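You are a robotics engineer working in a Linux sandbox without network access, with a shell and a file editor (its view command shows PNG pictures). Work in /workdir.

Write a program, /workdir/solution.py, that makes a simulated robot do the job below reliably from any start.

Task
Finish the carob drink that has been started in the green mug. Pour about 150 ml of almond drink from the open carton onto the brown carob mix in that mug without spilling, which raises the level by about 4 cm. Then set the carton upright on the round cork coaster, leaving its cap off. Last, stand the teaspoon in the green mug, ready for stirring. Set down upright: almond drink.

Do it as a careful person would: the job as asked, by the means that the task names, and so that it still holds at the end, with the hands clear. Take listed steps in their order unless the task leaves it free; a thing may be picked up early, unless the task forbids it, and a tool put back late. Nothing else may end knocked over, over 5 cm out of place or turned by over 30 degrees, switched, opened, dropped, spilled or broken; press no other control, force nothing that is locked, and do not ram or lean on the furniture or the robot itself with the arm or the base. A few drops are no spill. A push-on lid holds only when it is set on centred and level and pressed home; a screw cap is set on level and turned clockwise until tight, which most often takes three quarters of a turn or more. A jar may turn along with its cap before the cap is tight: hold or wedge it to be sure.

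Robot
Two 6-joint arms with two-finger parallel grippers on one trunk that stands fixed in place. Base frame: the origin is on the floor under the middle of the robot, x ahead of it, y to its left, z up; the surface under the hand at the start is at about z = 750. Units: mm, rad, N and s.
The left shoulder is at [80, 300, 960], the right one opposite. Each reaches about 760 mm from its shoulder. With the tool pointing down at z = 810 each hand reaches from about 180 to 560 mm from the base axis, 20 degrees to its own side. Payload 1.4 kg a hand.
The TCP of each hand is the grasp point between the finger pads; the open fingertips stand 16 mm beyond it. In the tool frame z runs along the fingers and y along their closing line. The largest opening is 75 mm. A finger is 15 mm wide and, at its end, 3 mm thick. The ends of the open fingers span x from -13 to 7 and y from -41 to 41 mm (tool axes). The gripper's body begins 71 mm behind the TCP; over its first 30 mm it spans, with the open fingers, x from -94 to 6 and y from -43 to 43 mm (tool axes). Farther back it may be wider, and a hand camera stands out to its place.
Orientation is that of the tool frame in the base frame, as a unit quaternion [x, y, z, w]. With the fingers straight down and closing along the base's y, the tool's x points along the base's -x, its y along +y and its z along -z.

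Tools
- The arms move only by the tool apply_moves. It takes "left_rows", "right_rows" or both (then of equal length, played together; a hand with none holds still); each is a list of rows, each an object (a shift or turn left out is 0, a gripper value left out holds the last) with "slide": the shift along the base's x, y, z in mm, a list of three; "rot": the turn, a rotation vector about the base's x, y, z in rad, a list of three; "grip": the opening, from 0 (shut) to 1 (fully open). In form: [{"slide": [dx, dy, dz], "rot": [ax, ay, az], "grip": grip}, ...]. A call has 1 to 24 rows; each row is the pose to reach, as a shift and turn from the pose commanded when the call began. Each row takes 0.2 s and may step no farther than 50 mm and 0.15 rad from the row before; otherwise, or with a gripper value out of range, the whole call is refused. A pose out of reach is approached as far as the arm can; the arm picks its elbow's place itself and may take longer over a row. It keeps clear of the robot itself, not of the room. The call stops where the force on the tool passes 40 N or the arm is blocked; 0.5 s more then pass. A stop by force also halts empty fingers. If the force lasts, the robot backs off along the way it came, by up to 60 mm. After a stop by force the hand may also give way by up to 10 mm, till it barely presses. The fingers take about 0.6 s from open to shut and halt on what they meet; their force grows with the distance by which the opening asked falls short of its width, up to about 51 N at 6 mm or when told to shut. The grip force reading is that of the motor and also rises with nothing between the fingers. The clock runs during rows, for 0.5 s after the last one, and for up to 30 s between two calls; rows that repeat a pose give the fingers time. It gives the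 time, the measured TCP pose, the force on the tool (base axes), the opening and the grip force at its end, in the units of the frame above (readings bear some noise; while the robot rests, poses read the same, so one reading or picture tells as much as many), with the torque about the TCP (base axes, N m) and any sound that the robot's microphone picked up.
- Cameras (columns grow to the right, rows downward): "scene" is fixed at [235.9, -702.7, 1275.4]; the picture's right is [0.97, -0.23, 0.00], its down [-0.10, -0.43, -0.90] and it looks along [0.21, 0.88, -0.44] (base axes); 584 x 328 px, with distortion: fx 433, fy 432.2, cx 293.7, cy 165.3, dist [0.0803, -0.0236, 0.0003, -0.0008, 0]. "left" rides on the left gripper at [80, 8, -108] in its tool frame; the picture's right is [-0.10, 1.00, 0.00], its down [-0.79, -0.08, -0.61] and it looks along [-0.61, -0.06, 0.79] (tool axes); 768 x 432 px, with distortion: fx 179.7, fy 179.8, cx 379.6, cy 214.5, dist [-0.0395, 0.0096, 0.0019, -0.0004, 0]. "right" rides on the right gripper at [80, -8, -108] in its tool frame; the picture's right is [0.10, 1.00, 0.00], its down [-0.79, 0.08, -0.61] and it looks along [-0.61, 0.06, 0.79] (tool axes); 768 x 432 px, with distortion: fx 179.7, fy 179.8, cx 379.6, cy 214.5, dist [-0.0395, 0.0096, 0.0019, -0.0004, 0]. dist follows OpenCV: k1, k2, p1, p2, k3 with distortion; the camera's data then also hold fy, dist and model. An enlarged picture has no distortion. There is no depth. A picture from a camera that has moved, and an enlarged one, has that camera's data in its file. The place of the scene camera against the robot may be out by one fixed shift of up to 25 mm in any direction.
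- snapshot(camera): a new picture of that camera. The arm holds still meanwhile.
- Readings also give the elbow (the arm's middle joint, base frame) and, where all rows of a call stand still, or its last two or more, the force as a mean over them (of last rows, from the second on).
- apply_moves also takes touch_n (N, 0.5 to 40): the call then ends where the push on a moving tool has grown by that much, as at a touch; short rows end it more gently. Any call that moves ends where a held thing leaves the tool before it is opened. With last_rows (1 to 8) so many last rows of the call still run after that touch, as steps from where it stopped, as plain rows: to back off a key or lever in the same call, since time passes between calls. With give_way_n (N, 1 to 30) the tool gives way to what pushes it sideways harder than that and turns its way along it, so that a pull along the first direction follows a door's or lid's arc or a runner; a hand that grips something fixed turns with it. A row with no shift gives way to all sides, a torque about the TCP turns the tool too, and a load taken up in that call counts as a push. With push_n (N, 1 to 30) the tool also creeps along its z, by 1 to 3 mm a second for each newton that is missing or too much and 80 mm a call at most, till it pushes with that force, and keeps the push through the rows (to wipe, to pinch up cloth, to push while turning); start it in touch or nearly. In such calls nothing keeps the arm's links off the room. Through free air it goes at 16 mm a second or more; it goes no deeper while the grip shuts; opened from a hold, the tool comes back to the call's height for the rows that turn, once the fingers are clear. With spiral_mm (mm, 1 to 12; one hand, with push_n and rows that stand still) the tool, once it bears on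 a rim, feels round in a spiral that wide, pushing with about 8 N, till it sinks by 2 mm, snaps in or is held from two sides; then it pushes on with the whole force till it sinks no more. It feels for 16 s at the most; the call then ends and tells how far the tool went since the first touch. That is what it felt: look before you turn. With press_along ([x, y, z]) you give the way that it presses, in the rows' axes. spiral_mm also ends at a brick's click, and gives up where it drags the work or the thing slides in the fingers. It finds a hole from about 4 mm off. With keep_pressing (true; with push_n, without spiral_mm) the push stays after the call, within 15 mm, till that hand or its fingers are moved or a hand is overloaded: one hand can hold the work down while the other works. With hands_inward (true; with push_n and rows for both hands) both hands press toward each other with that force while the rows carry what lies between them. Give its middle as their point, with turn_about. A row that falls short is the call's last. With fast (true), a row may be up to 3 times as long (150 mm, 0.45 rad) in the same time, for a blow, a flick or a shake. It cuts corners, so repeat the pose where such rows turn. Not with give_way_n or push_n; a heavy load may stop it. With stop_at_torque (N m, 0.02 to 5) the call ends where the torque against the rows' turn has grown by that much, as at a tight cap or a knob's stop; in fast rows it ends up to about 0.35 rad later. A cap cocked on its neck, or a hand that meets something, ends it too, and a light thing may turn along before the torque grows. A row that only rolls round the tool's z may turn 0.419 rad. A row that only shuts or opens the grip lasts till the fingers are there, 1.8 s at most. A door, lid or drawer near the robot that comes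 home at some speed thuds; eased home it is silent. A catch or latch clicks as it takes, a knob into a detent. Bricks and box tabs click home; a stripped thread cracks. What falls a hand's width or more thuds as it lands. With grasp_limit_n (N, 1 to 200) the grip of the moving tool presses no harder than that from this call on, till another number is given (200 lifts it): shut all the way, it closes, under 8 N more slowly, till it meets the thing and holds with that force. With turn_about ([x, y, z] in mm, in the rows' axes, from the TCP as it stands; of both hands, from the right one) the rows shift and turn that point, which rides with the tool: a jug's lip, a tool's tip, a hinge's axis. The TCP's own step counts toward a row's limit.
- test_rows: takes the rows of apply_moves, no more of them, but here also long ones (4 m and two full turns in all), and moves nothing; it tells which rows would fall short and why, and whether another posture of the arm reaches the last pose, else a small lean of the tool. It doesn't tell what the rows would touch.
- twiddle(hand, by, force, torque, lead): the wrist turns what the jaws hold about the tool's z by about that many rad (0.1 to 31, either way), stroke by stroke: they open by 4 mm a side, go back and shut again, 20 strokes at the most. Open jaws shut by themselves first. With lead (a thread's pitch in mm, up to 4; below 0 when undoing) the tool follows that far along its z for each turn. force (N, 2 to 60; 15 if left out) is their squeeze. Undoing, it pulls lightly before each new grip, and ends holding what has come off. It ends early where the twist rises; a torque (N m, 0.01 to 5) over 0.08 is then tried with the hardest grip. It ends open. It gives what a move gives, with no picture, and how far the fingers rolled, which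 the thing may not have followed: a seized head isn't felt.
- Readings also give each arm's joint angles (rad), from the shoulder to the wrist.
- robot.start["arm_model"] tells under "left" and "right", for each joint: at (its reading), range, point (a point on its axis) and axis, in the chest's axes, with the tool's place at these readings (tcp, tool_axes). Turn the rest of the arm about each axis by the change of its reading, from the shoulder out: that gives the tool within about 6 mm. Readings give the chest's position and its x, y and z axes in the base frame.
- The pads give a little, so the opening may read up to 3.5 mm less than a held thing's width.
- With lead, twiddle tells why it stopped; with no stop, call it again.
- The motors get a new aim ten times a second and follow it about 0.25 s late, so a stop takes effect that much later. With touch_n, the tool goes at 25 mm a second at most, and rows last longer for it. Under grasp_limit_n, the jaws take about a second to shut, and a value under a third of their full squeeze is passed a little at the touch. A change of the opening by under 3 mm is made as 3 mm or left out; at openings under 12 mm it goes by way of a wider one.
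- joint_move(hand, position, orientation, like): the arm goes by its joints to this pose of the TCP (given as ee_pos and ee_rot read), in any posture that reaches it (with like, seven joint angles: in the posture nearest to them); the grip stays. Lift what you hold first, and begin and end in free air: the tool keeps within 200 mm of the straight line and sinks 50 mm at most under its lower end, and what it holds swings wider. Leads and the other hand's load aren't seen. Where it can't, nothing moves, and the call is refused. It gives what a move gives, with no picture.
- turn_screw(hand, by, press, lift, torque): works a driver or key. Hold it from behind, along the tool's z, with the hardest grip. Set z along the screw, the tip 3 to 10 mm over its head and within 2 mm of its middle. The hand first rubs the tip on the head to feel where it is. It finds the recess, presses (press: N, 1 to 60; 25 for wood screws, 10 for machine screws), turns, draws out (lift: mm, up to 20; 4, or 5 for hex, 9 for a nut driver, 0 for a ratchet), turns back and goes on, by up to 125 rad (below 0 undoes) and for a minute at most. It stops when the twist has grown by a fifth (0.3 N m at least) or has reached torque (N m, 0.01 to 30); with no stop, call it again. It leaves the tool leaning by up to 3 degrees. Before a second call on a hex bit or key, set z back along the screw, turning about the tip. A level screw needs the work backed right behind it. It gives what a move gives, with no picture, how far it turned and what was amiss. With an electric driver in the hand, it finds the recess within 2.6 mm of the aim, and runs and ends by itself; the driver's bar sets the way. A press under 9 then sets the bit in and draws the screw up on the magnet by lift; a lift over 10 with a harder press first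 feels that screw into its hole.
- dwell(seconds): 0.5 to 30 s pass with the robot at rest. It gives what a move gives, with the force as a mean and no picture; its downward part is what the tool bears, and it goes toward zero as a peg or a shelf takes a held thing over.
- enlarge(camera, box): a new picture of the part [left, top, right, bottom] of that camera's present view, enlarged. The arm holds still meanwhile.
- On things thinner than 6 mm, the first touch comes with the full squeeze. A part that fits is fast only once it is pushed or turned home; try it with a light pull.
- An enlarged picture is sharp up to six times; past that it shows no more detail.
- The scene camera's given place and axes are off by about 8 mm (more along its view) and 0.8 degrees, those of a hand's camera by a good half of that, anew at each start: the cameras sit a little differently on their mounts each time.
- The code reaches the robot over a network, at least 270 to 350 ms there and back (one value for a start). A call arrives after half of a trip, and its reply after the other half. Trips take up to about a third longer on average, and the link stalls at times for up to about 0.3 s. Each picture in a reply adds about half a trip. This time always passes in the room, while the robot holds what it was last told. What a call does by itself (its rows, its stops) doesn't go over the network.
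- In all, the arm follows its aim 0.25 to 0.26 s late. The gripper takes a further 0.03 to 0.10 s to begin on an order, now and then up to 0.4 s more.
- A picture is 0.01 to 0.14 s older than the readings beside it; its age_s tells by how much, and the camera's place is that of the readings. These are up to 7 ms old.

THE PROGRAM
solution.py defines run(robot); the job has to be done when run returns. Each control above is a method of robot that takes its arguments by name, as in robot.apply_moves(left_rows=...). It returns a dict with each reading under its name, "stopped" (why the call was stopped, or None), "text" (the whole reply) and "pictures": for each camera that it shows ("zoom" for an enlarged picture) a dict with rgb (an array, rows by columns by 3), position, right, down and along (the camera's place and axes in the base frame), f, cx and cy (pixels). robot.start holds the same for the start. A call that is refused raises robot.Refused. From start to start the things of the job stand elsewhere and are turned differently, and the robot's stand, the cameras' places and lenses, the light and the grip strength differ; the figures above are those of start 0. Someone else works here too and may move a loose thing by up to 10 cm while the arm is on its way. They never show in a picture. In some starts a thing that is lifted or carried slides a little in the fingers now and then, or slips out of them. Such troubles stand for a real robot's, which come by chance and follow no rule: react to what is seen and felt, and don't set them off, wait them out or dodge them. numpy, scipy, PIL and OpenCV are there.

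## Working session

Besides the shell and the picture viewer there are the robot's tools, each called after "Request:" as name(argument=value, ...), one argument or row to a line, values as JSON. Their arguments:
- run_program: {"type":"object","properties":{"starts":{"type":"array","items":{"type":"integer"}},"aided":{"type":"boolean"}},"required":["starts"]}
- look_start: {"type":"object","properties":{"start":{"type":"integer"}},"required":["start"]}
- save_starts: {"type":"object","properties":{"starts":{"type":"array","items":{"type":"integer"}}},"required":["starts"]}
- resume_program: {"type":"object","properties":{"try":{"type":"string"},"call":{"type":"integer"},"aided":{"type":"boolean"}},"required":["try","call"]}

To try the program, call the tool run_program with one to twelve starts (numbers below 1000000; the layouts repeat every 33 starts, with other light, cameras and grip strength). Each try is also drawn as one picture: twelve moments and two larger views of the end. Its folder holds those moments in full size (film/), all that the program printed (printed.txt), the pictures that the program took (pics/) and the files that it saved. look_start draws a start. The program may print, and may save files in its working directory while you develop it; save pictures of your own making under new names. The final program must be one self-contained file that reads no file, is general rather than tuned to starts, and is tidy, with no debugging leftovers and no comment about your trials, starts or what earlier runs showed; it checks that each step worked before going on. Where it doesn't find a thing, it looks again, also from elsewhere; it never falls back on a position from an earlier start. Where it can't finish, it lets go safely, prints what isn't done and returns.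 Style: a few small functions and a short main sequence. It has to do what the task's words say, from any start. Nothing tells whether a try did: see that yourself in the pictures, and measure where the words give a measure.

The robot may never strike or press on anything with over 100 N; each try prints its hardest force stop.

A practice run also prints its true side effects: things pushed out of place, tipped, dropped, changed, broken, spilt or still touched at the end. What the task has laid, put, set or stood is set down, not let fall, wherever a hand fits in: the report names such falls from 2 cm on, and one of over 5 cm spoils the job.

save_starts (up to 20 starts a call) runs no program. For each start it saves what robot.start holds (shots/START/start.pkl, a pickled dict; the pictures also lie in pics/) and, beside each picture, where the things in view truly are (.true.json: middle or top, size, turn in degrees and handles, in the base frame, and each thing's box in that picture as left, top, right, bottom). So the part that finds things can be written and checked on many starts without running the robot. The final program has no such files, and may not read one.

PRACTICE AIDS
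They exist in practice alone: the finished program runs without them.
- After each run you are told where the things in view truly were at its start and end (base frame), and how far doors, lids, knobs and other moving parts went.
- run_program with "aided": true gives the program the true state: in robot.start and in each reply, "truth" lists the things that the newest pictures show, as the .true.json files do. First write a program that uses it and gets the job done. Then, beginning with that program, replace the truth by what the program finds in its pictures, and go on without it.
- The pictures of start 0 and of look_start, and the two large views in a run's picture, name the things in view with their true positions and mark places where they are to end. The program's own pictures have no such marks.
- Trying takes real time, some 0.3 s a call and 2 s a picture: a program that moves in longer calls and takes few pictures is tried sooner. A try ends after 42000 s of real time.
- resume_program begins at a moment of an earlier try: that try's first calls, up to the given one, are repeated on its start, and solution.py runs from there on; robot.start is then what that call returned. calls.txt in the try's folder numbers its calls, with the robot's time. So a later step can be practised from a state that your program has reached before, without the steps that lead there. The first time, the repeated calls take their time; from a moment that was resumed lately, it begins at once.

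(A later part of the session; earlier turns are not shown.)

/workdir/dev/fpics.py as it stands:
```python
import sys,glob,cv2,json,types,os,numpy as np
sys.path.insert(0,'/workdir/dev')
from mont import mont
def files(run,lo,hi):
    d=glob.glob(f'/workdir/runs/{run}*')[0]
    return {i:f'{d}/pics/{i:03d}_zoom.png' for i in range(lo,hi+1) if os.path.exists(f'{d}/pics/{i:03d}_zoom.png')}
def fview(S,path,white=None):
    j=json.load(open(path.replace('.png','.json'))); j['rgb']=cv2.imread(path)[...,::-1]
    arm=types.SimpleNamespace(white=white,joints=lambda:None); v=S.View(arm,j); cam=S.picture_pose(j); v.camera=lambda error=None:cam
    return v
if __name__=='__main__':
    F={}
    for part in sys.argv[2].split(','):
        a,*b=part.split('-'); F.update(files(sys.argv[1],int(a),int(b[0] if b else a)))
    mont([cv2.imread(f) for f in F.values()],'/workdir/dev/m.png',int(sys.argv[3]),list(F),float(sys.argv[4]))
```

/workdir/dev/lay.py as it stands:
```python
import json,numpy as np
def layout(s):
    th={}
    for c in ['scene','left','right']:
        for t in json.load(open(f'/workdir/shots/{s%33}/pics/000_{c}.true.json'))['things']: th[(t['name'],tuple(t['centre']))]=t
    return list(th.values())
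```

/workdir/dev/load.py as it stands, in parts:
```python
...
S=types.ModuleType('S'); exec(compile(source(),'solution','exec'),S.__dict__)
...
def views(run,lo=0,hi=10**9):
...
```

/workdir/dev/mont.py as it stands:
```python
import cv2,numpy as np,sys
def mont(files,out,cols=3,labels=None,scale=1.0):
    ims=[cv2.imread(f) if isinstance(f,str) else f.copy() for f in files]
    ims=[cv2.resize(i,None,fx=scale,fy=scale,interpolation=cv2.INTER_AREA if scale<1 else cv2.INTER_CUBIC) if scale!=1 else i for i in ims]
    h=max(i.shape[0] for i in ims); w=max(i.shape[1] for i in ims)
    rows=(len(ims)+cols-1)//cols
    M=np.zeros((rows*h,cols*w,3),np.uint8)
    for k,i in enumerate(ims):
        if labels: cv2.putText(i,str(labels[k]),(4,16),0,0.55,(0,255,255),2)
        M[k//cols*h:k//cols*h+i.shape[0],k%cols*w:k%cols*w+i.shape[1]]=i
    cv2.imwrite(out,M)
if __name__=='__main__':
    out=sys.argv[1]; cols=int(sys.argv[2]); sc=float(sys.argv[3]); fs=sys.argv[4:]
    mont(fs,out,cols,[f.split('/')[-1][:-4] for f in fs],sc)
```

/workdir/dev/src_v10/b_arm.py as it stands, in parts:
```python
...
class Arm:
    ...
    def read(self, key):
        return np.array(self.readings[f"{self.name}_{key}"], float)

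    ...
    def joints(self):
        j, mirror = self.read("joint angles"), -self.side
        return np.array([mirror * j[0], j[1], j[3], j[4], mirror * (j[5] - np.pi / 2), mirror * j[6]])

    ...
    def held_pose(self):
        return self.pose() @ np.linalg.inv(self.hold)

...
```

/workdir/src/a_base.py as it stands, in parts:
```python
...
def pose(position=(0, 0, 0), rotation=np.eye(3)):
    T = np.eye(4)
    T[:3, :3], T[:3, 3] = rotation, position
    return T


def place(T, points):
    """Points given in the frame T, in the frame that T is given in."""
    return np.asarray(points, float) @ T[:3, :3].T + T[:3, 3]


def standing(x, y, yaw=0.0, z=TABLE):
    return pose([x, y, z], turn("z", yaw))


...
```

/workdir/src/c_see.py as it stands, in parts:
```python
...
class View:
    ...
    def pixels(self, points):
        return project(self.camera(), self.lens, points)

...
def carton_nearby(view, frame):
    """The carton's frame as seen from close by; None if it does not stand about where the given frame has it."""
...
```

```bash
cd /workdir; head -24 runs/064_start418/trace.txt | cut -c1-220; cd dev; python3 pourviews.py 064 2>&1 | tail -3
```

```text
[0] > survey t=0.0
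[1] !! left hand out of reach, approached as far as the arm can row 2 (row 2: joint 4 at its end (1 is at the shoulder); short by 8.0 mm and 0.0 rad)
[27] survey [('coaster', 'err [-7.  2.]'), ('mug', 'err [-3.  1.]'), ('carton', 'err [-4.  2.] 1deg'), True, True]
[27] > pour_drink t=54.5
[27] > take_carton t=54.5
[30] sight left carton [410. 236.] err [-3.  3.] 0deg
[38] grasp_carton True pitch 18 hold-grip [0. 0. 0.] w 58.6
[40] lift_carton tilt 0.4 load 7.5 w 58.4 | true-est own [12. -4.  4.] tilt 0 droop 0.14
[41] get_ready_to_pour heading -45
[42] slid_hold [0. 0. 0.] -0.1deg
[42] check_carton tilt 0.3 load 7.5 w 58.4 | true-est own [12. -4.  3.] tilt 0
[43] drink_level 23.1 t=87.0 err [-7. -2.] tilt 0.3 load 7.5 w 58.4 | true-est own [12. -4.  3.] tilt 0
[43] read_level True 23.1 goal 63.1
[44] carry droop 0.13 off [-1.  1. -0.] tilt 0.4 load 7.5 w 58.4 | true-est own [12. -0.  4.] tilt 1
[45] slid_hold [0. 0. 0.] -0.1deg
[45] check_carton tilt 0.4 load 7.5 w 58.4 | true-est own [12. -0.  4.] tilt 1
[48] slid_hold [0. 0. 0.] -0.1deg
[48] check_carton tilt 46.5 load 8.0 w 58.4 | true-est own [16. -3.  7.] tilt 46
[50] stream_width 0.0
[50] drink_level 23.2 t=102.1 err [-6. -1.] tilt 50.6 load 7.6 w 58.4 | true-est own [16. -4.  7.] tilt 50
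[52] stream_width 0.0
[52] drink_level 23.8 t=104.4 err [-6. -1.] tilt 54.9 load 7.8 w 58.4 | true-est own [16. -3.  8.] tilt 55
[54] spout_offset NONE believed-planned [-0.  1. -1.] true-planned [  8. -14.  -5.] tilt 60 vs 60
[54] stream_width 0.0
064_start410 064_start418 
```

View /workdir/dev/m.png

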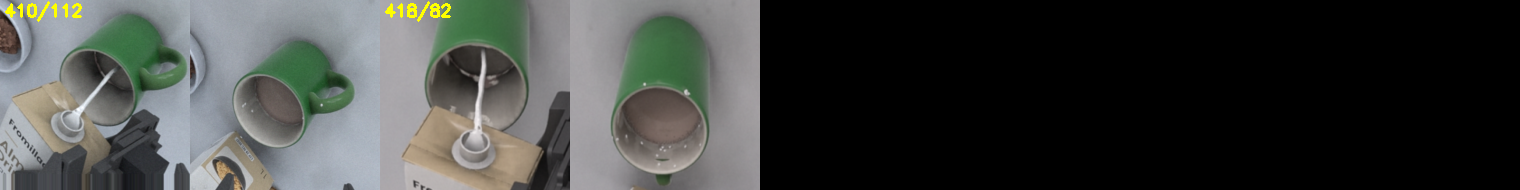

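```bash
cd /workdir/dev; ls -la ../runs/064_start418/*.pkl; cat > t4.py <<'EOF'
from load import *
from mont import mont
import cv2
np.set_printoptions(precision=1,suppress=True)
V,P=views('064_start418',28,42); ims=[]
for i,p in P.items():
    a=p.arms['left']; t=p.truth['almond drink carton']
    print(i,p.name,a.pose()[:3,3],a.joints(),t['centre'],t['yaw'],a.read('force'), a.hold is not None and a.held_pose()[:3,3])
for i,v in V.items():
    p=v.p; im=v.lens['rgb'][...,::-1].copy()
    def draw(F,col):
        for z in (0,191):
            top=S.place(F,[[-45,-29,z],[45,-29,z],[45,29,z],[-45,29,z]]); cv2.polylines(im,[np.int32(v.pixels(top)*16)],True,col,1,cv2.LINE_AA,4)
    draw(S.standing(*p.true['carton']),(0,255,0))
    if 'carton' in p.spots:
        F=S.standing(*p.spots['carton']); draw(F,(255,0,0))
        for flip in (0,np.pi):
            G=S.carton_nearby(v,F@S.standing(0,0,flip,0)); print(i,p.spots['carton'],G is not None and G[:3,3])
        if G is not None: draw(G,(0,0,255))
    ims.append(im)
mont(ims,'m.png',2,list(V),1.0)
EOF
python3 t4.py
```

```text
-rw-r--r-- 1 agent agent 42895782 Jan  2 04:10 ../runs/064_start418/log.pkl
-rw-r--r-- 1 agent agent  4021448 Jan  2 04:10 ../runs/064_start418/states.pkl
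28 apply_moves [ 341.1  423.8 1172.6] [ 0.4 -0.1  1.2  1.4 -0.   0. ] [413.0, 233.0, 851.0] -25.0 [-1.3  0.1 -1.5] False
29 apply_moves [ 374.2  234.2 1106. ] [-0.2  0.   1.3  1.3 -0.  -0.1] [413.0, 233.0, 851.0] -25.0 [-2.5  1.2 -3.4] False
30 enlarge [ 374.2  234.2 1106. ] [-0.2  0.   1.3  1.3 -0.  -0.1] [413.0, 233.0, 851.0] -25.0 [-2.5  1.2 -3.4] False
31 apply_moves [400.9 239.4 996.3] [-0.  -0.4  2.6 -0.2  0.4  0.1] [413.0, 233.0, 851.0] -25.0 [ 3.3 -2.1  1.2] False
32 apply_moves [399.3 240.4 974.9] [-0.  -0.4  2.7 -0.3  0.4  0.1] [413.0, 233.0, 851.0] -25.0 [ 0.4 -1.   1.6] False
33 enlarge [399.3 240.4 974.9] [-0.  -0.4  2.7 -0.3  0.4  0.1] [413.0, 233.0, 851.0] -25.0 [ 0.4 -1.   1.6] False
34 apply_moves [390.  244.4 959.6] [ 0.  -0.4  2.7 -0.4  0.4  0.1] [413.0, 233.0, 851.0] -25.0 [2.5 0.2 1.2] False
35 apply_moves [391.4 245.8 876.9] [ 0.   0.1  2.9 -1.   0.4  0.1] [413.0, 233.0, 851.0] -25.0 [-0.2  0.3  3.4] False
36 apply_moves [391.3 245.1 865.5] [ 0.   0.2  2.9 -1.2  0.4  0.1] [413.0, 233.0, 851.0] -25.0 [-0.2 -0.1  5.3] False
37 apply_moves [390.9 245.1 865.2] [ 0.   0.2  2.9 -1.2  0.4  0.1] [413.0, 233.0, 851.0] -25.0 [-1.4  1.1  4.5] False
38 enlarge [390.9 245.1 865.2] [ 0.   0.2  2.9 -1.2  0.4  0.1] [413.0, 233.0, 851.0] -25.0 [-1.4  1.1  4.5] [400.8 241.  746. ]
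39 apply_moves [388.5 245.4 886.5] [ 0.  -0.   2.9 -0.9  0.4  0.1] [409.0, 232.0, 873.0] -25.0 [ 0.4 -0.7 -2. ] [396.4 240.8 767.2]
40 apply_moves [392.8 245.4 906.4] [ 0.  -0.1  2.9 -0.8  0.4  0.1] [412.0, 232.0, 893.0] -25.0 [ 0.4 -1.  -2.6] [403.2 240.8 787.2]
41 apply_moves [392.7 245.4 905.7] [ 0.  -0.1  2.9 -0.8  0.4  0.1] [412.0, 232.0, 892.0] -25.0 [-1.4 -0.8 -2.7] [402.9 240.8 786.6]
42 enlarge [392.7 245.4 905.7] [ 0.  -0.1  2.9 -0.8  0.4  0.1] [412.0, 232.0, 892.0] -25.0 [-1.4 -0.8 -2.7] [402.9 240.8 786.6]
30 [409.3 235.3   2.7] [408.8 236.5 752.4]
30 [409.3 235.3   2.7] [408.8 236.5 752.4]
33 [410.  236.3   2.7] [400.6 240.5 746. ]
33 [410.  236.3   2.7] [400.6 240.5 746. ]
38 [410.  236.3   2.7] False
38 [410.  236.3   2.7] False
```

View /workdir/dev/m.png

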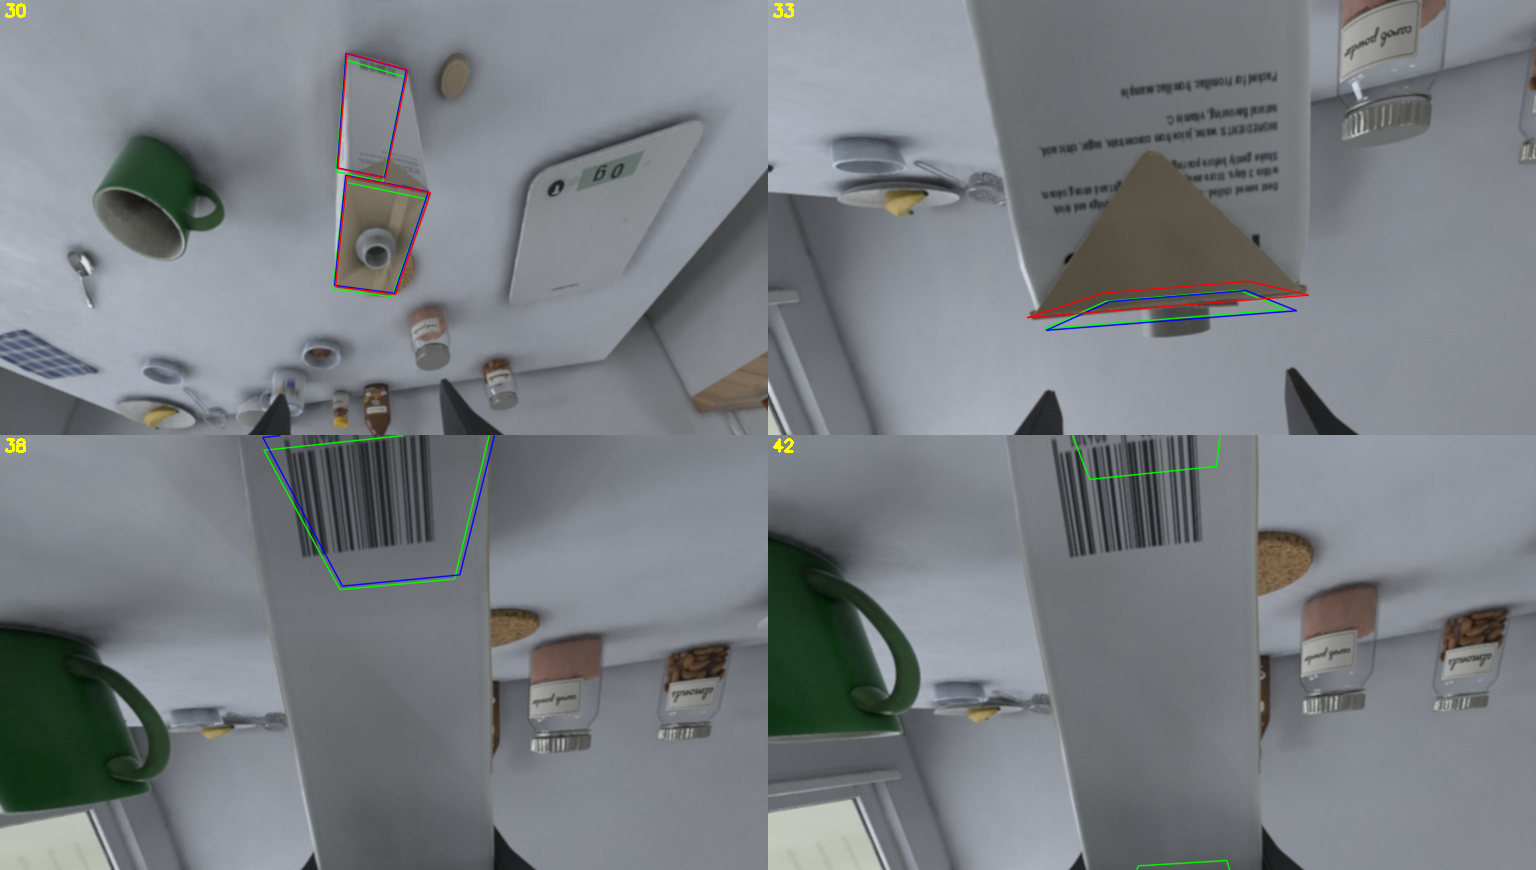

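```bash
cd /workdir; rm -f dev/only.txt; mkdir -p dev/src_v11; cp src/*.py dev/src_v11/; cat src/[a-y]_*.py > solution.py; python3 -m py_compile solution.py && python3 dev/lint.py solution.py | grep -v "unused local"; wc -l solution.py; awk 'length>125' solution.py | wc -l; diff runs/062_start411/solution.py solution.py
```

```text
lines 1674 prints 7 open( 1
1674 solution.py
0
45a46,47
> AIMING_TILTS = (58 * DEG, 75 * DEG)  # between which the spout faces the watching camera
> SPOUT_SAG = 11.0  # by which the spout is meant to hang below its planned place
445,446c447,448
<     def from_above(self, channel, z, centre, reach, cell):
<         """A channel laid out on the level plane at height z, round a centre; also the steps of that grid."""
---
>     def laid_out(self, channel, frame, reach, cell):
>         """A channel laid out on a frame's xy plane, round its origin; also the steps of that grid."""
448,449c450,454
<         x, y = np.meshgrid(centre[0] + steps, centre[1] + steps, indexing="ij")
<         return self.sample(channel, self.pixels(np.dstack([x, y, np.full(x.shape, z)]))), steps
---
>         x, y = np.meshgrid(steps, steps, indexing="ij")
>         return self.sample(channel, self.pixels(place(frame, np.dstack([x, y, 0 * x])))), steps
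> 
>     def from_above(self, channel, z, centre, reach, cell):
>         return self.laid_out(channel, standing(*centre[:2], z=z), reach, cell)
467a473,477
> def spout_shape(u, v):
>     r = np.hypot(u, v)
>     return (r > 19) & (r < 28), r < 14
> 
> 
602a613,618
> def spout_offset(view, frame):
>     """Where the spout is seen in the plane of the top of a carton at frame, in that frame's axes; None if it is not."""
>     score, offset, _ = next(matches(*view.laid_out("beige", frame @ pose(CARTON[2] * UP), 66, 1.5), spout_shape, [0.0]))
>     return np.r_[offset, 0] if score > 0.6 else None
> 
> 
1324a1341,1347
> def aim_spout(arm, view, T):
>     """Takes most of the spout's miss, as seen with the TCP sent to T, into the hold, so that the next move makes it up."""
>     offset = spout_offset(view, T @ np.linalg.inv(arm.hold))
>     if offset is not None:
>         arm.hold = pose(0.7 * (SPOUT_SAG * ring(np.array(-POUR_SIDE)) - offset)) @ arm.hold
> 
> 
1334a1358
>     T = arm.pose()
1343c1367,1368
<             arm.move(pour_pose(scene.spots["mug"], arm.hold, heading, tilt))
---
>             T = pour_pose(scene.spots["mug"], arm.hold, heading, tilt)
>             arm.move(T)
1346a1372,1373
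>         if AIMING_TILTS[0] < tilt < AIMING_TILTS[1]:
>             aim_spout(arm, view, T)
```

Request:
run_program(
  starts=[421,422,423,425,426,427,428,429,430,431,432,433],
)

```text
start 421: the program ran to its end; ended at 326 s after 204 calls; force stops 0; side effects: none; picture: runs/065_start421/film.png
truly, at the start (base frame, mm): almond drink carton middle [483.0, 217.0, 851.0], turned 152.0 degrees; mug middle [382.0, 76.0, 797.0], turned 107.0 degrees; coaster middle [544.0, 47.0, 753.0], turned -160.0 degrees; teaspoon middle [491.0, -199.0, 757.0], turned -156.0 degrees; lid middle [350.0, 370.0, 755.0], turned -90.0 degrees; small dish middle [635.0, -334.0, 763.0], turned -90.0 degrees; kitchen scale tare button middle [472.0, 491.0, 769.0], slid to -0.0 (shut 0.0, open 2.0); napkin middle [561.0, -526.0, 752.0], its own corners [[489.0, -441.0, 751.0], [486.0, -453.0, 752.0], [494.0, -450.0, 753.0], [496.0, -449.0, 755.0]], 27% lying open; lid middle [635.0, 286.0, 849.0], turned -75.0 degrees; carob jar middle [635.0, 286.0, 801.0], turned -75.0 degrees; kitchen scale middle [555.0, 550.0, 759.0], turned -87.0 degrees; painted mug middle [750.0, -87.0, 801.0], turned -90.0 degrees
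truly, at the end (base frame, mm): almond drink carton middle [548.0, 49.0, 857.0], turned 123.0 degrees; mug middle [382.0, 76.0, 797.0], turned 107.0 degrees; coaster middle [544.0, 47.0, 753.0], turned -161.0 degrees; teaspoon middle [400.0, 74.0, 820.0], turned -128.0 degrees; lid middle [350.0, 370.0, 755.0], turned -90.0 degrees; kitchen scale tare button middle [472.0, 491.0, 769.0], slid to -0.0 (shut 0.0, open 2.0)
truly, parts that move: kitchen scale tare button slides from 0 (shut) to 2 (open) mm: -0 at the start, -0 to -0 on the way, -0 at the end; syrup bottle flip lid turns from 0 (shut) to 150 (open) degrees: -0 at the start, -0 to -0 on the way, -0 at the end
Done: the level has risen by 36 mm, the carton is on the coaster and the spoon stands in the mug.

start 422: the program ran to its end; ended at 314 s after 183 calls; force stops 0; side effects: none; picture: runs/065_start422/film.png
truly, at the start (base frame, mm): almond drink carton middle [396.0, 131.0, 851.0], turned 69.0 degrees; mug middle [450.0, 18.0, 797.0], turned 175.0 degrees; coaster middle [544.0, 218.0, 753.0], turned -164.0 degrees; teaspoon middle [370.0, -293.0, 757.0], turned 7.0 degrees; lid middle [400.0, 320.0, 755.0], turned -90.0 degrees; kitchen scale tare button middle [522.0, 441.0, 769.0], slid to -0.0 (shut 0.0, open 2.0); lid middle [685.0, 238.0, 849.0], turned -75.0 degrees; carob jar middle [685.0, 238.0, 801.0], turned -75.0 degrees; kitchen scale middle [605.0, 500.0, 759.0], turned -87.0 degrees; small dish middle [685.0, -382.0, 763.0], turned -90.0 degrees; napkin middle [611.0, -576.0, 752.0], its own corners [[539.0, -491.0, 751.0], [536.0, -503.0, 752.0], [544.0, -500.0, 753.0], [546.0, -499.0, 755.0]], 27% lying open; painted mug middle [800.0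, -135.0, 801.0], turned -90.0 degrees
truly, at the end (base frame, mm): almond drink carton middle [543.0, 220.0, 857.0], turned -9.0 degrees; mug middle [450.0, 18.0, 797.0], turned 175.0 degrees; coaster middle [544.0, 218.0, 753.0], turned -165.0 degrees; teaspoon middle [481.0, 34.0, 821.0], turned -149.0 degrees; lid middle [400.0, 320.0, 755.0], turned -90.0 degrees; kitchen scale tare button middle [522.0, 441.0, 769.0], slid to -0.0 (shut 0.0, open 2.0)
truly, parts that move: kitchen scale tare button slides from 0 (shut) to 2 (open) mm: -0 at the start, -0 to -0 on the way, -0 at the end; syrup bottle flip lid turns from 0 (shut) to 150 (open) degrees: -0 at the start, -0 to -0 on the way, -0 at the end
Done: the level has risen by 36 mm, the carton is on the coaster and the spoon stands in the mug.

start 423: the program ran to its end; ended at 285 s after 168 calls; force stops 0; side effects: none; picture: runs/065_start423/film.png
truly, at the start (base frame, mm): almond drink carton middle [476.0, 183.0, 851.0], turned -10.0 degrees; mug middle [503.0, 33.0, 797.0], turned 102.0 degrees; coaster middle [609.0, 192.0, 753.0], turned 27.0 degrees; teaspoon middle [526.0, -219.0, 757.0], turned 7.0 degrees; lid middle [400.0, 370.0, 755.0], turned -90.0 degrees; kitchen scale tare button middle [522.0, 491.0, 769.0], slid to -0.0 (shut 0.0, open 2.0); lid middle [724.0, 325.0, 849.0], turned -75.0 degrees; napkin middle [611.0, -526.0, 752.0], its own corners [[539.0, -441.0, 751.0], [536.0, -453.0, 752.0], [544.0, -450.0, 753.0], [546.0, -449.0, 755.0]], 27% lying open; carob jar middle [724.0, 325.0, 801.0], turned -75.0 degrees; small dish middle [724.0, -295.0, 763.0], turned -90.0 degrees; kitchen scale middle [605.0, 550.0, 759.0], turned -87.0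 degrees; small dish middle [764.0, 90.0, 763.0], turned -90.0 degrees
truly, at the end (base frame, mm): almond drink carton middle [610.0, 190.0, 857.0], turned -11.0 degrees; mug middle [503.0, 33.0, 797.0], turned 102.0 degrees; coaster middle [609.0, 192.0, 753.0], turned 27.0 degrees; teaspoon middle [521.0, 33.0, 821.0], turned -149.0 degrees; lid middle [400.0, 370.0, 755.0], turned -90.0 degrees; kitchen scale tare button middle [522.0, 491.0, 769.0], slid to -0.0 (shut 0.0, open 2.0)
truly, parts that move: kitchen scale tare button slides from 0 (shut) to 2 (open) mm: -0 at the start, -0 to -0 on the way, -0 at the end; syrup bottle flip lid turns from 0 (shut) to 150 (open) degrees: -0 at the start, -0 to -0 on the way, -0 at the end
Done: the level has risen by 40 mm, the carton is on the coaster and the spoon stands in the mug.

start 425: the program ran to its end; ended at 708 s after 426 calls; force stops 0; side effects: teaspoon was dropped, not set down; picture: runs/065_start425/film.png
truly, at the start (base frame, mm): almond drink carton middle [346.0, 130.0, 851.0], turned 60.0 degrees; mug middle [425.0, -61.0, 797.0], turned -126.0 degrees; coaster middle [436.0, 228.0, 753.0], turned -45.0 degrees; teaspoon middle [495.0, -199.0, 757.0], turned 33.0 degrees; lid middle [462.0, 356.0, 849.0], turned -30.0 degrees; carob jar middle [462.0, 356.0, 801.0], turned -30.0 degrees; lid middle [269.0, 226.0, 755.0], turned -45.0 degrees; kitchen scale tare button middle [270.0, 398.0, 769.0], slid to -0.0 (shut 0.0, open 2.0); kitchen scale middle [286.0, 499.0, 759.0], turned -42.0 degrees; small dish middle [655.0, 217.0, 763.0], turned -45.0 degrees; lid middle [504.0, 617.0, 859.0], turned -37.0 degrees; almonds jar middle [504.0, 617.0, 806.0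], turned -37.0 degrees; syrup bottle flip lid middle [741.0, 416.0, 921.0], turned to -0.0 degrees (shut 0.0, open 150.0); syrup bottle middle [741.0, 416.0, 833.0], turned -51.0 degrees; lid middle [819.0, 345.0, 844.0], turned -35.0 degrees; painted mug middle [807.0, 173.0, 801.0], turned -45.0 degrees
truly, at the end (base frame, mm): almond drink carton middle [435.0, 224.0, 857.0], turned -9.0 degrees; mug middle [425.0, -61.0, 797.0], turned -126.0 degrees; coaster middle [436.0, 228.0, 753.0], turned -45.0 degrees; teaspoon middle [484.0, -84.0, 757.0], turned -76.0 degrees; lid middle [462.0, 356.0, 849.0], turned -30.0 degrees; carob jar middle [462.0, 356.0, 801.0], turned -30.0 degrees; lid middle [504.0, 617.0, 859.0], turned -37.0 degrees; kitchen scale tare button middle [270.0, 398.0, 769.0], slid to -0.0 (shut 0.0, open 2.0); kitchen scale middle [286.0, 499.0, 759.0], turned -42.0 degrees
truly, parts that move: kitchen scale tare button slides from 0 (shut) to 2 (open) mm: -0 at the start, -0 to -0 on the way, -0 at the end; syrup bottle flip lid turns from 0 (shut) to 150 (open) degrees: -0 at the start, -0 to -0 on the way, -0 at the end
stand_spoon: the right hand lost what it held
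stand_spoon: the right hand lost what it held
stand_spoon: the spoon could not be gripped
stand_spoon: no way was found to grip the spoon
stand_spoon: no way was found to grip the spoon
stand_spoon: no way was found to grip the spoon
stand_spoon: no way was found to grip the spoon
stand_spoon: no way was found to grip the spoon
stand_spoon: no way was found to grip the spoon
stand_spoon: no way was found to grip the spoon
Not done: standing the spoon in the mug

start 426: the program ran to its end; ended at 281 s after 169 calls; force stops 0; side effects: none; picture: runs/065_start426/film.png
truly, at the start (base frame, mm): almond drink carton middle [375.0, 194.0, 851.0], turned 103.0 degrees; mug middle [425.0, 52.0, 797.0], turned 135.0 degrees; coaster middle [571.0, 156.0, 753.0], turned 1.0 degrees; teaspoon middle [344.0, -85.0, 757.0], turned -161.0 degrees; lid middle [400.0, 320.0, 755.0], turned -90.0 degrees; kitchen scale tare button middle [522.0, 441.0, 769.0], slid to -0.0 (shut 0.0, open 2.0); lid middle [685.0, 346.0, 849.0], turned -75.0 degrees; carob jar middle [685.0, 346.0, 801.0], turned -75.0 degrees; kitchen scale middle [605.0, 500.0, 759.0], turned -87.0 degrees; small dish middle [685.0, -274.0, 763.0], turned -90.0 degrees; small dish middle [725.0, 111.0, 763.0], turned -90.0 degrees; napkin middle [611.0, -576.0, 752.0], its own corners [[539.0, -491.0, 751.0], [536.0, -503.0, 752.0], [544.0, -500.0, 753.0], [546.0, -499.0, 755.0]], 27% lying open; syrup bottle flip lid middle [925.0, 191.0, 921.0], turned to -0.0 degrees (shut 0.0, open 150.0); syrup bottle middle [925.0, 191.0, 833.0], turned -96.0 degrees; painted mug middle [800.0, -27.0, 801.0], turned -90.0 degrees
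truly, at the end (base frame, mm): almond drink carton middle [568.0, 153.0, 857.0], turned 165.0 degrees; mug middle [425.0, 52.0, 797.0], turned 135.0 degrees; coaster middle [571.0, 156.0, 753.0], turned 1.0 degrees; teaspoon middle [451.0, 54.0, 820.0], turned -128.0 degrees; lid middle [400.0, 320.0, 755.0], turned -90.0 degrees; kitchen scale tare button middle [522.0, 441.0, 769.0], slid to -0.0 (shut 0.0, open 2.0)
truly, parts that move: kitchen scale tare button slides from 0 (shut) to 2 (open) mm: -0 at the start, -0 to -0 on the way, -0 at the end; syrup bottle flip lid turns from 0 (shut) to 150 (open) degrees: -0 at the start, -0 to -0 on the way, -0 at the end
Done: the level has risen by 36 mm, the carton is on the coaster and the spoon stands in the mug.

start 427: the program ran to its end; ended at 229 s after 126 calls; force stops 0; side effects: none; picture: runs/065_start427/film.png
truly, at the start (base frame, mm): almond drink carton middle [408.0, 381.0, 851.0], turned 68.0 degrees; mug middle [349.0, 140.0, 797.0], turned -179.0 degrees; coaster middle [446.0, 260.0, 753.0], turned -90.0 degrees; teaspoon middle [345.0, -164.0, 757.0], turned 76.0 degrees; small dish middle [531.0, -245.0, 763.0], turned -90.0 degrees; lid middle [300.0, 420.0, 755.0], turned -90.0 degrees; kitchen scale tare button middle [422.0, 541.0, 769.0], slid to -0.0 (shut 0.0, open 2.0); napkin middle [511.0, -476.0, 752.0], its own corners [[439.0, -391.0, 751.0], [436.0, -403.0, 752.0], [444.0, -400.0, 753.0], [446.0, -399.0, 755.0]], 27% lying open; kitchen scale middle [505.0, 600.0, 759.0], turned -87.0 degrees; tea strainer middle [716.0, -285.0, 774.0], turned -4.0 degrees; banana middle [716.0, -460.0, 775.0], turned -65.0 degrees; side plate middle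 [716.0, -460.0, 760.0], turned -90.0 degrees; lid middle [531.0, 375.0, 849.0], turned -75.0 degrees; carob jar middle [531.0, 375.0, 801.0], turned -75.0 degrees; painted mug middle [646.0, 2.0, 801.0], turned -90.0 degrees; cereal bowl middle [751.0, -110.0, 784.0], turned -90.0 degrees
truly, at the end (base frame, mm): almond drink carton middle [446.0, 258.0, 857.0], turned 5.0 degrees; mug middle [349.0, 140.0, 797.0], turned -179.0 degrees; coaster middle [446.0, 260.0, 753.0], turned -90.0 degrees; teaspoon middle [376.0, 159.0, 820.0], turned -115.0 degrees; lid middle [531.0, 375.0, 849.0], turned -75.0 degrees; lid middle [300.0, 420.0, 755.0], turned -90.0 degrees; carob jar middle [531.0, 375.0, 801.0], turned -75.0 degrees; kitchen scale tare button middle [422.0, 541.0, 769.0], slid to -0.0 (shut 0.0, open 2.0)
truly, parts that move: kitchen scale tare button slides from 0 (shut) to 2 (open) mm: -0 at the start, -0 to -0 on the way, -0 at the end; syrup bottle flip lid turns from 0 (shut) to 150 (open) degrees: -0 at the start, -0 to -0 on the way, -0 at the end
Done: the level has risen by 39 mm, the carton is on the coaster and the spoon stands in the mug.

start 428: the program ran to its end; ended at 399 s after 226 calls; force stops 0; side effects: none; picture: runs/065_start428/film.png
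truly, at the start (base frame, mm): almond drink carton middle [624.0, 138.0, 851.0], turned -97.0 degrees; mug middle [467.0, -97.0, 797.0], turned 86.0 degrees; coaster middle [617.0, -39.0, 753.0], turned 87.0 degrees; teaspoon middle [580.0, -230.0, 757.0], turned 121.0 degrees; lid middle [450.0, 270.0, 755.0], turned -90.0 degrees; kitchen scale tare button middle [572.0, 391.0, 769.0], slid to -0.0 (shut 0.0, open 2.0); kitchen scale middle [655.0, 450.0, 759.0], turned -87.0 degrees; lid middle [735.0, 185.0, 849.0], turned -75.0 degrees; carob jar middle [735.0, 185.0, 801.0], turned -75.0 degrees; small dish middle [735.0, -435.0, 763.0], turned -90.0 degrees; napkin middle [661.0, -626.0, 752.0], its own corners [[589.0, -541.0, 751.0], [586.0, -553.0, 752.0], [594.0, -550.0, 753.0], [596.0, -549.0, 755.0]], 27% lying open
truly, at the end (base frame, mm): almond drink carton middle [616.0, -42.0, 857.0], turned -21.0 degrees; mug middle [467.0, -97.0, 797.0], turned 86.0 degrees; coaster middle [617.0, -39.0, 753.0], turned 87.0 degrees; teaspoon middle [442.0, -129.0, 824.0], turned 41.0 degrees; lid middle [450.0, 270.0, 755.0], turned -90.0 degrees
truly, parts that move: kitchen scale tare button slides from 0 (shut) to 2 (open) mm: -0 at the start, -0 to -0 on the way, -0 at the end; syrup bottle flip lid turns from 0 (shut) to 150 (open) degrees: -0 at the start, -0 to -0 on the way, -0 at the end
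stand_spoon: the right hand lost what it held
Done: the level has risen by 36 mm, the carton is on the coaster and the spoon stands in the mug.

start 429: the program ran to its end; ended at 226 s after 128 calls; force stops 0; side effects: none; picture: runs/065_start429/film.png
truly, at the start (base frame, mm): almond drink carton middle [355.0, 241.0, 851.0], turned -66.0 degrees; mug middle [391.0, 78.0, 797.0], turned 162.0 degrees; coaster middle [590.0, 176.0, 753.0], turned 122.0 degrees; teaspoon middle [382.0, -81.0, 757.0], turned -23.0 degrees; lid middle [400.0, 420.0, 755.0], turned -90.0 degrees; lid middle [685.0, 322.0, 849.0], turned -75.0 degrees; kitchen scale tare button middle [522.0, 541.0, 769.0], slid to -0.0 (shut 0.0, open 2.0); carob jar middle [685.0, 322.0, 801.0], turned -75.0 degrees; napkin middle [611.0, -476.0, 752.0], its own corners [[539.0, -391.0, 751.0], [536.0, -403.0, 752.0], [544.0, -400.0, 753.0], [546.0, -399.0, 755.0]], 27% lying open; small dish middle [685.0, -298.0, 763.0], turned -90.0 degrees; kitchen scale middle [605.0, 600.0, 759.0], turned -87.0 degrees; small dish middle [725.0, 87.0, 763.0], turned -90.0 degrees
truly, at the end (base frame, mm): almond drink carton middle [600.0, 176.0, 857.0], turned -11.0 degrees; mug middle [391.0, 78.0, 797.0], turned 162.0 degrees; coaster middle [590.0, 176.0, 753.0], turned 122.0 degrees; teaspoon middle [417.0, 92.0, 820.0], turned -136.0 degrees; lid middle [400.0, 420.0, 755.0], turned -90.0 degrees
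truly, parts that move: kitchen scale tare button slides from 0 (shut) to 2 (open) mm: -0 at the start, -0 to -0 on the way, -0 at the end; syrup bottle flip lid turns from 0 (shut) to 150 (open) degrees: -0 at the start, -0 to -0 on the way, -0 at the end
Done: the level has risen by 37 mm, the carton is on the coaster and the spoon stands in the mug.

start 430: the program ran to its end; ended at 394 s after 212 calls; force stops 0; side effects: none; picture: runs/065_start430/film.png
truly, at the start (base frame, mm): almond drink carton middle [458.0, 281.0, 851.0], turned 74.0 degrees; mug middle [454.0, -22.0, 797.0], turned -81.0 degrees; coaster middle [587.0, 56.0, 753.0], turned 23.0 degrees; teaspoon middle [406.0, -255.0, 757.0], turned -28.0 degrees; lid middle [450.0, 370.0, 755.0], turned -90.0 degrees; kitchen scale tare button middle [572.0, 491.0, 769.0], slid to -0.0 (shut 0.0, open 2.0); small dish middle [735.0, -341.0, 763.0], turned -90.0 degrees; napkin middle [661.0, -526.0, 752.0], its own corners [[589.0, -441.0, 751.0], [586.0, -453.0, 752.0], [594.0, -450.0, 753.0], [596.0, -449.0, 755.0]], 27% lying open; lid middle [735.0, 279.0, 849.0], turned -75.0 degrees; carob jar middle [735.0, 279.0, 801.0], turned -75.0 degrees; kitchen scale middle [655.0, 550.0, 759.0], turned -87.0 degrees
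truly, at the end (base frame, mm): almond drink carton middle [593.0, 57.0, 857.0], turned -74.0 degrees; mug middle [454.0, -22.0, 797.0], turned -81.0 degrees; coaster middle [587.0, 56.0, 753.0], turned 22.0 degrees; teaspoon middle [463.0, 9.0, 820.0], turned -163.0 degrees; lid middle [450.0, 370.0, 755.0], turned -90.0 degrees
truly, parts that move: kitchen scale tare button slides from 0 (shut) to 2 (open) mm: -0 at the start, -0 to -0 on the way, -0 at the end; syrup bottle flip lid turns from 0 (shut) to 150 (open) degrees: -0 at the start, -0 to -0 on the way, -0 at the end
pour_drink: the carton has slid in the fingers
stand_spoon: the right hand lost what it held
Done: the level has risen by 39 mm, the carton is on the coaster and the spoon stands in the mug.

start 431: the program ran to its end; ended at 306 s after 175 calls; force stops 0; side effects: none; picture: runs/065_start431/film.png
truly, at the start (base frame, mm): almond drink carton middle [446.0, 139.0, 851.0], turned 154.0 degrees; mug middle [581.0, 20.0, 797.0], turned 152.0 degrees; coaster middle [605.0, 177.0, 753.0], turned 8.0 degrees; teaspoon middle [327.0, -186.0, 757.0], turned 31.0 degrees; lid middle [400.0, 320.0, 755.0], turned -90.0 degrees; kitchen scale tare button middle [522.0, 441.0, 769.0], slid to -0.0 (shut 0.0, open 2.0); lid middle [685.0, 309.0, 849.0], turned -75.0 degrees; carob jar middle [685.0, 309.0, 801.0], turned -75.0 degrees; small dish middle [685.0, -311.0, 763.0], turned -90.0 degrees; kitchen scale middle [605.0, 500.0, 759.0], turned -87.0 degrees; napkin middle [611.0, -576.0, 752.0], its own corners [[539.0, -491.0, 751.0], [536.0, -503.0, 752.0], [544.0, -500.0, 753.0], [546.0, -499.0, 755.0]], 27% lying open; small dish middle [725.0, 73.0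, 763.0], turned -90.0 degrees
truly, at the end (base frame, mm): almond drink carton middle [608.0, 175.0, 857.0], turned 168.0 degrees; mug middle [581.0, 20.0, 797.0], turned 152.0 degrees; coaster middle [605.0, 177.0, 753.0], turned 8.0 degrees; teaspoon middle [611.0, 28.0, 822.0], turned -115.0 degrees; lid middle [400.0, 320.0, 755.0], turned -90.0 degrees; kitchen scale tare button middle [522.0, 441.0, 769.0], slid to -0.0 (shut 0.0, open 2.0)
truly, parts that move: kitchen scale tare button slides from 0 (shut) to 2 (open) mm: -0 at the start, -0 to -0 on the way, -0 at the end; syrup bottle flip lid turns from 0 (shut) to 150 (open) degrees: -0 at the start, -0 to -0 on the way, -0 at the end
pour_drink: the left hand lost what it held
Done: the level has risen by 39 mm, the carton is on the coaster and the spoon stands in the mug.

start 432: the program ran to its end; ended at 245 s after 141 calls; force stops 0; side effects: none; picture: runs/065_start432/film.png
truly, at the start (base frame, mm): almond drink carton middle [396.0, 209.0, 851.0], turned -100.0 degrees; mug middle [448.0, -50.0, 797.0], turned -113.0 degrees; coaster middle [660.0, 38.0, 753.0], turned -78.0 degrees; teaspoon middle [601.0, -215.0, 757.0], turned 77.0 degrees; lid middle [450.0, 370.0, 755.0], turned -90.0 degrees; kitchen scale tare button middle [572.0, 491.0, 769.0], slid to -0.0 (shut 0.0, open 2.0); lid middle [735.0, 300.0, 849.0], turned -75.0 degrees; carob jar middle [735.0, 300.0, 801.0], turned -75.0 degrees; kitchen scale middle [655.0, 550.0, 759.0], turned -87.0 degrees; small dish middle [735.0, -320.0, 763.0], turned -90.0 degrees; napkin middle [661.0, -526.0, 752.0], its own corners [[589.0, -441.0, 751.0], [586.0, -453.0, 752.0], [594.0, -450.0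, 753.0], [596.0, -449.0, 755.0]], 27% lying open; small dish middle [775.0, 65.0, 763.0], turned -90.0 degrees
truly, at the end (base frame, mm): almond drink carton middle [665.0, 38.0, 857.0], turned -23.0 degrees; mug middle [448.0, -50.0, 797.0], turned -113.0 degrees; coaster middle [660.0, 38.0, 753.0], turned -78.0 degrees; teaspoon middle [469.0, -22.0, 819.0], turned -145.0 degrees; lid middle [450.0, 370.0, 755.0], turned -90.0 degrees
truly, parts that move: kitchen scale tare button slides from 0 (shut) to 2 (open) mm: -0 at the start, -0 to -0 on the way, -0 at the end; syrup bottle flip lid turns from 0 (shut) to 150 (open) degrees: -0 at the start, -0 to -0 on the way, -0 at the end
Done: the level has risen by 40 mm, the carton is on the coaster and the spoon stands in the mug.

start 433: the program ran to its end; ended at 244 s after 138 calls; force stops 0; side effects: none; picture: runs/065_start433/film.png
truly, at the start (base frame, mm): almond drink carton middle [483.0, 290.0, 851.0], turned 126.0 degrees; mug middle [407.0, -12.0, 797.0], turned -97.0 degrees; coaster middle [450.0, 131.0, 753.0], turned 176.0 degrees; teaspoon middle [250.0, -225.0, 757.0], turned 164.0 degrees; lid middle [350.0, 370.0, 755.0], turned -90.0 degrees; small dish middle [635.0, -345.0, 763.0], turned -90.0 degrees; kitchen scale tare button middle [472.0, 491.0, 769.0], slid to -0.0 (shut 0.0, open 2.0); napkin middle [561.0, -526.0, 752.0], its own corners [[489.0, -441.0, 751.0], [486.0, -453.0, 752.0], [494.0, -450.0, 753.0], [496.0, -449.0, 755.0]], 27% lying open; lid middle [635.0, 275.0, 849.0], turned -75.0 degrees; carob jar middle [635.0, 275.0, 801.0], turned -75.0 degrees; kitchen scale middle [555.0, 550.0, 759.0], turned -87.0 degrees;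 painted mug middle [750.0, -98.0, 801.0], turned -90.0 degrees
truly, at the end (base frame, mm): almond drink carton middle [454.0, 133.0, 857.0], turned 118.0 degrees; mug middle [407.0, -12.0, 797.0], turned -97.0 degrees; coaster middle [450.0, 131.0, 753.0], turned 176.0 degrees; teaspoon middle [421.0, 23.0, 820.0], turned -134.0 degrees; lid middle [350.0, 370.0, 755.0], turned -90.0 degrees; kitchen scale tare button middle [472.0, 491.0, 769.0], slid to -0.0 (shut 0.0, open 2.0)
truly, parts that move: kitchen scale tare button slides from 0 (shut) to 2 (open) mm: -0 at the start, -0 to -0 on the way, -0 at the end; syrup bottle flip lid turns from 0 (shut) to 150 (open) degrees: -0 at the start, -0 to -0 on the way, -0 at the end
Done: the level has risen by 38 mm, the carton is on the coaster and the spoon stands in the mug.
```

```bash
cd /workdir/dev; python3 pourviews.py 065 2>&1 | tail -3; cp m.png m1.png
```

```text
065_start421 065_start422 065_start423 065_start425 065_start426 065_start427 065_start428 065_start429 065_start430 065_start431 065_start432 065_start433 
```

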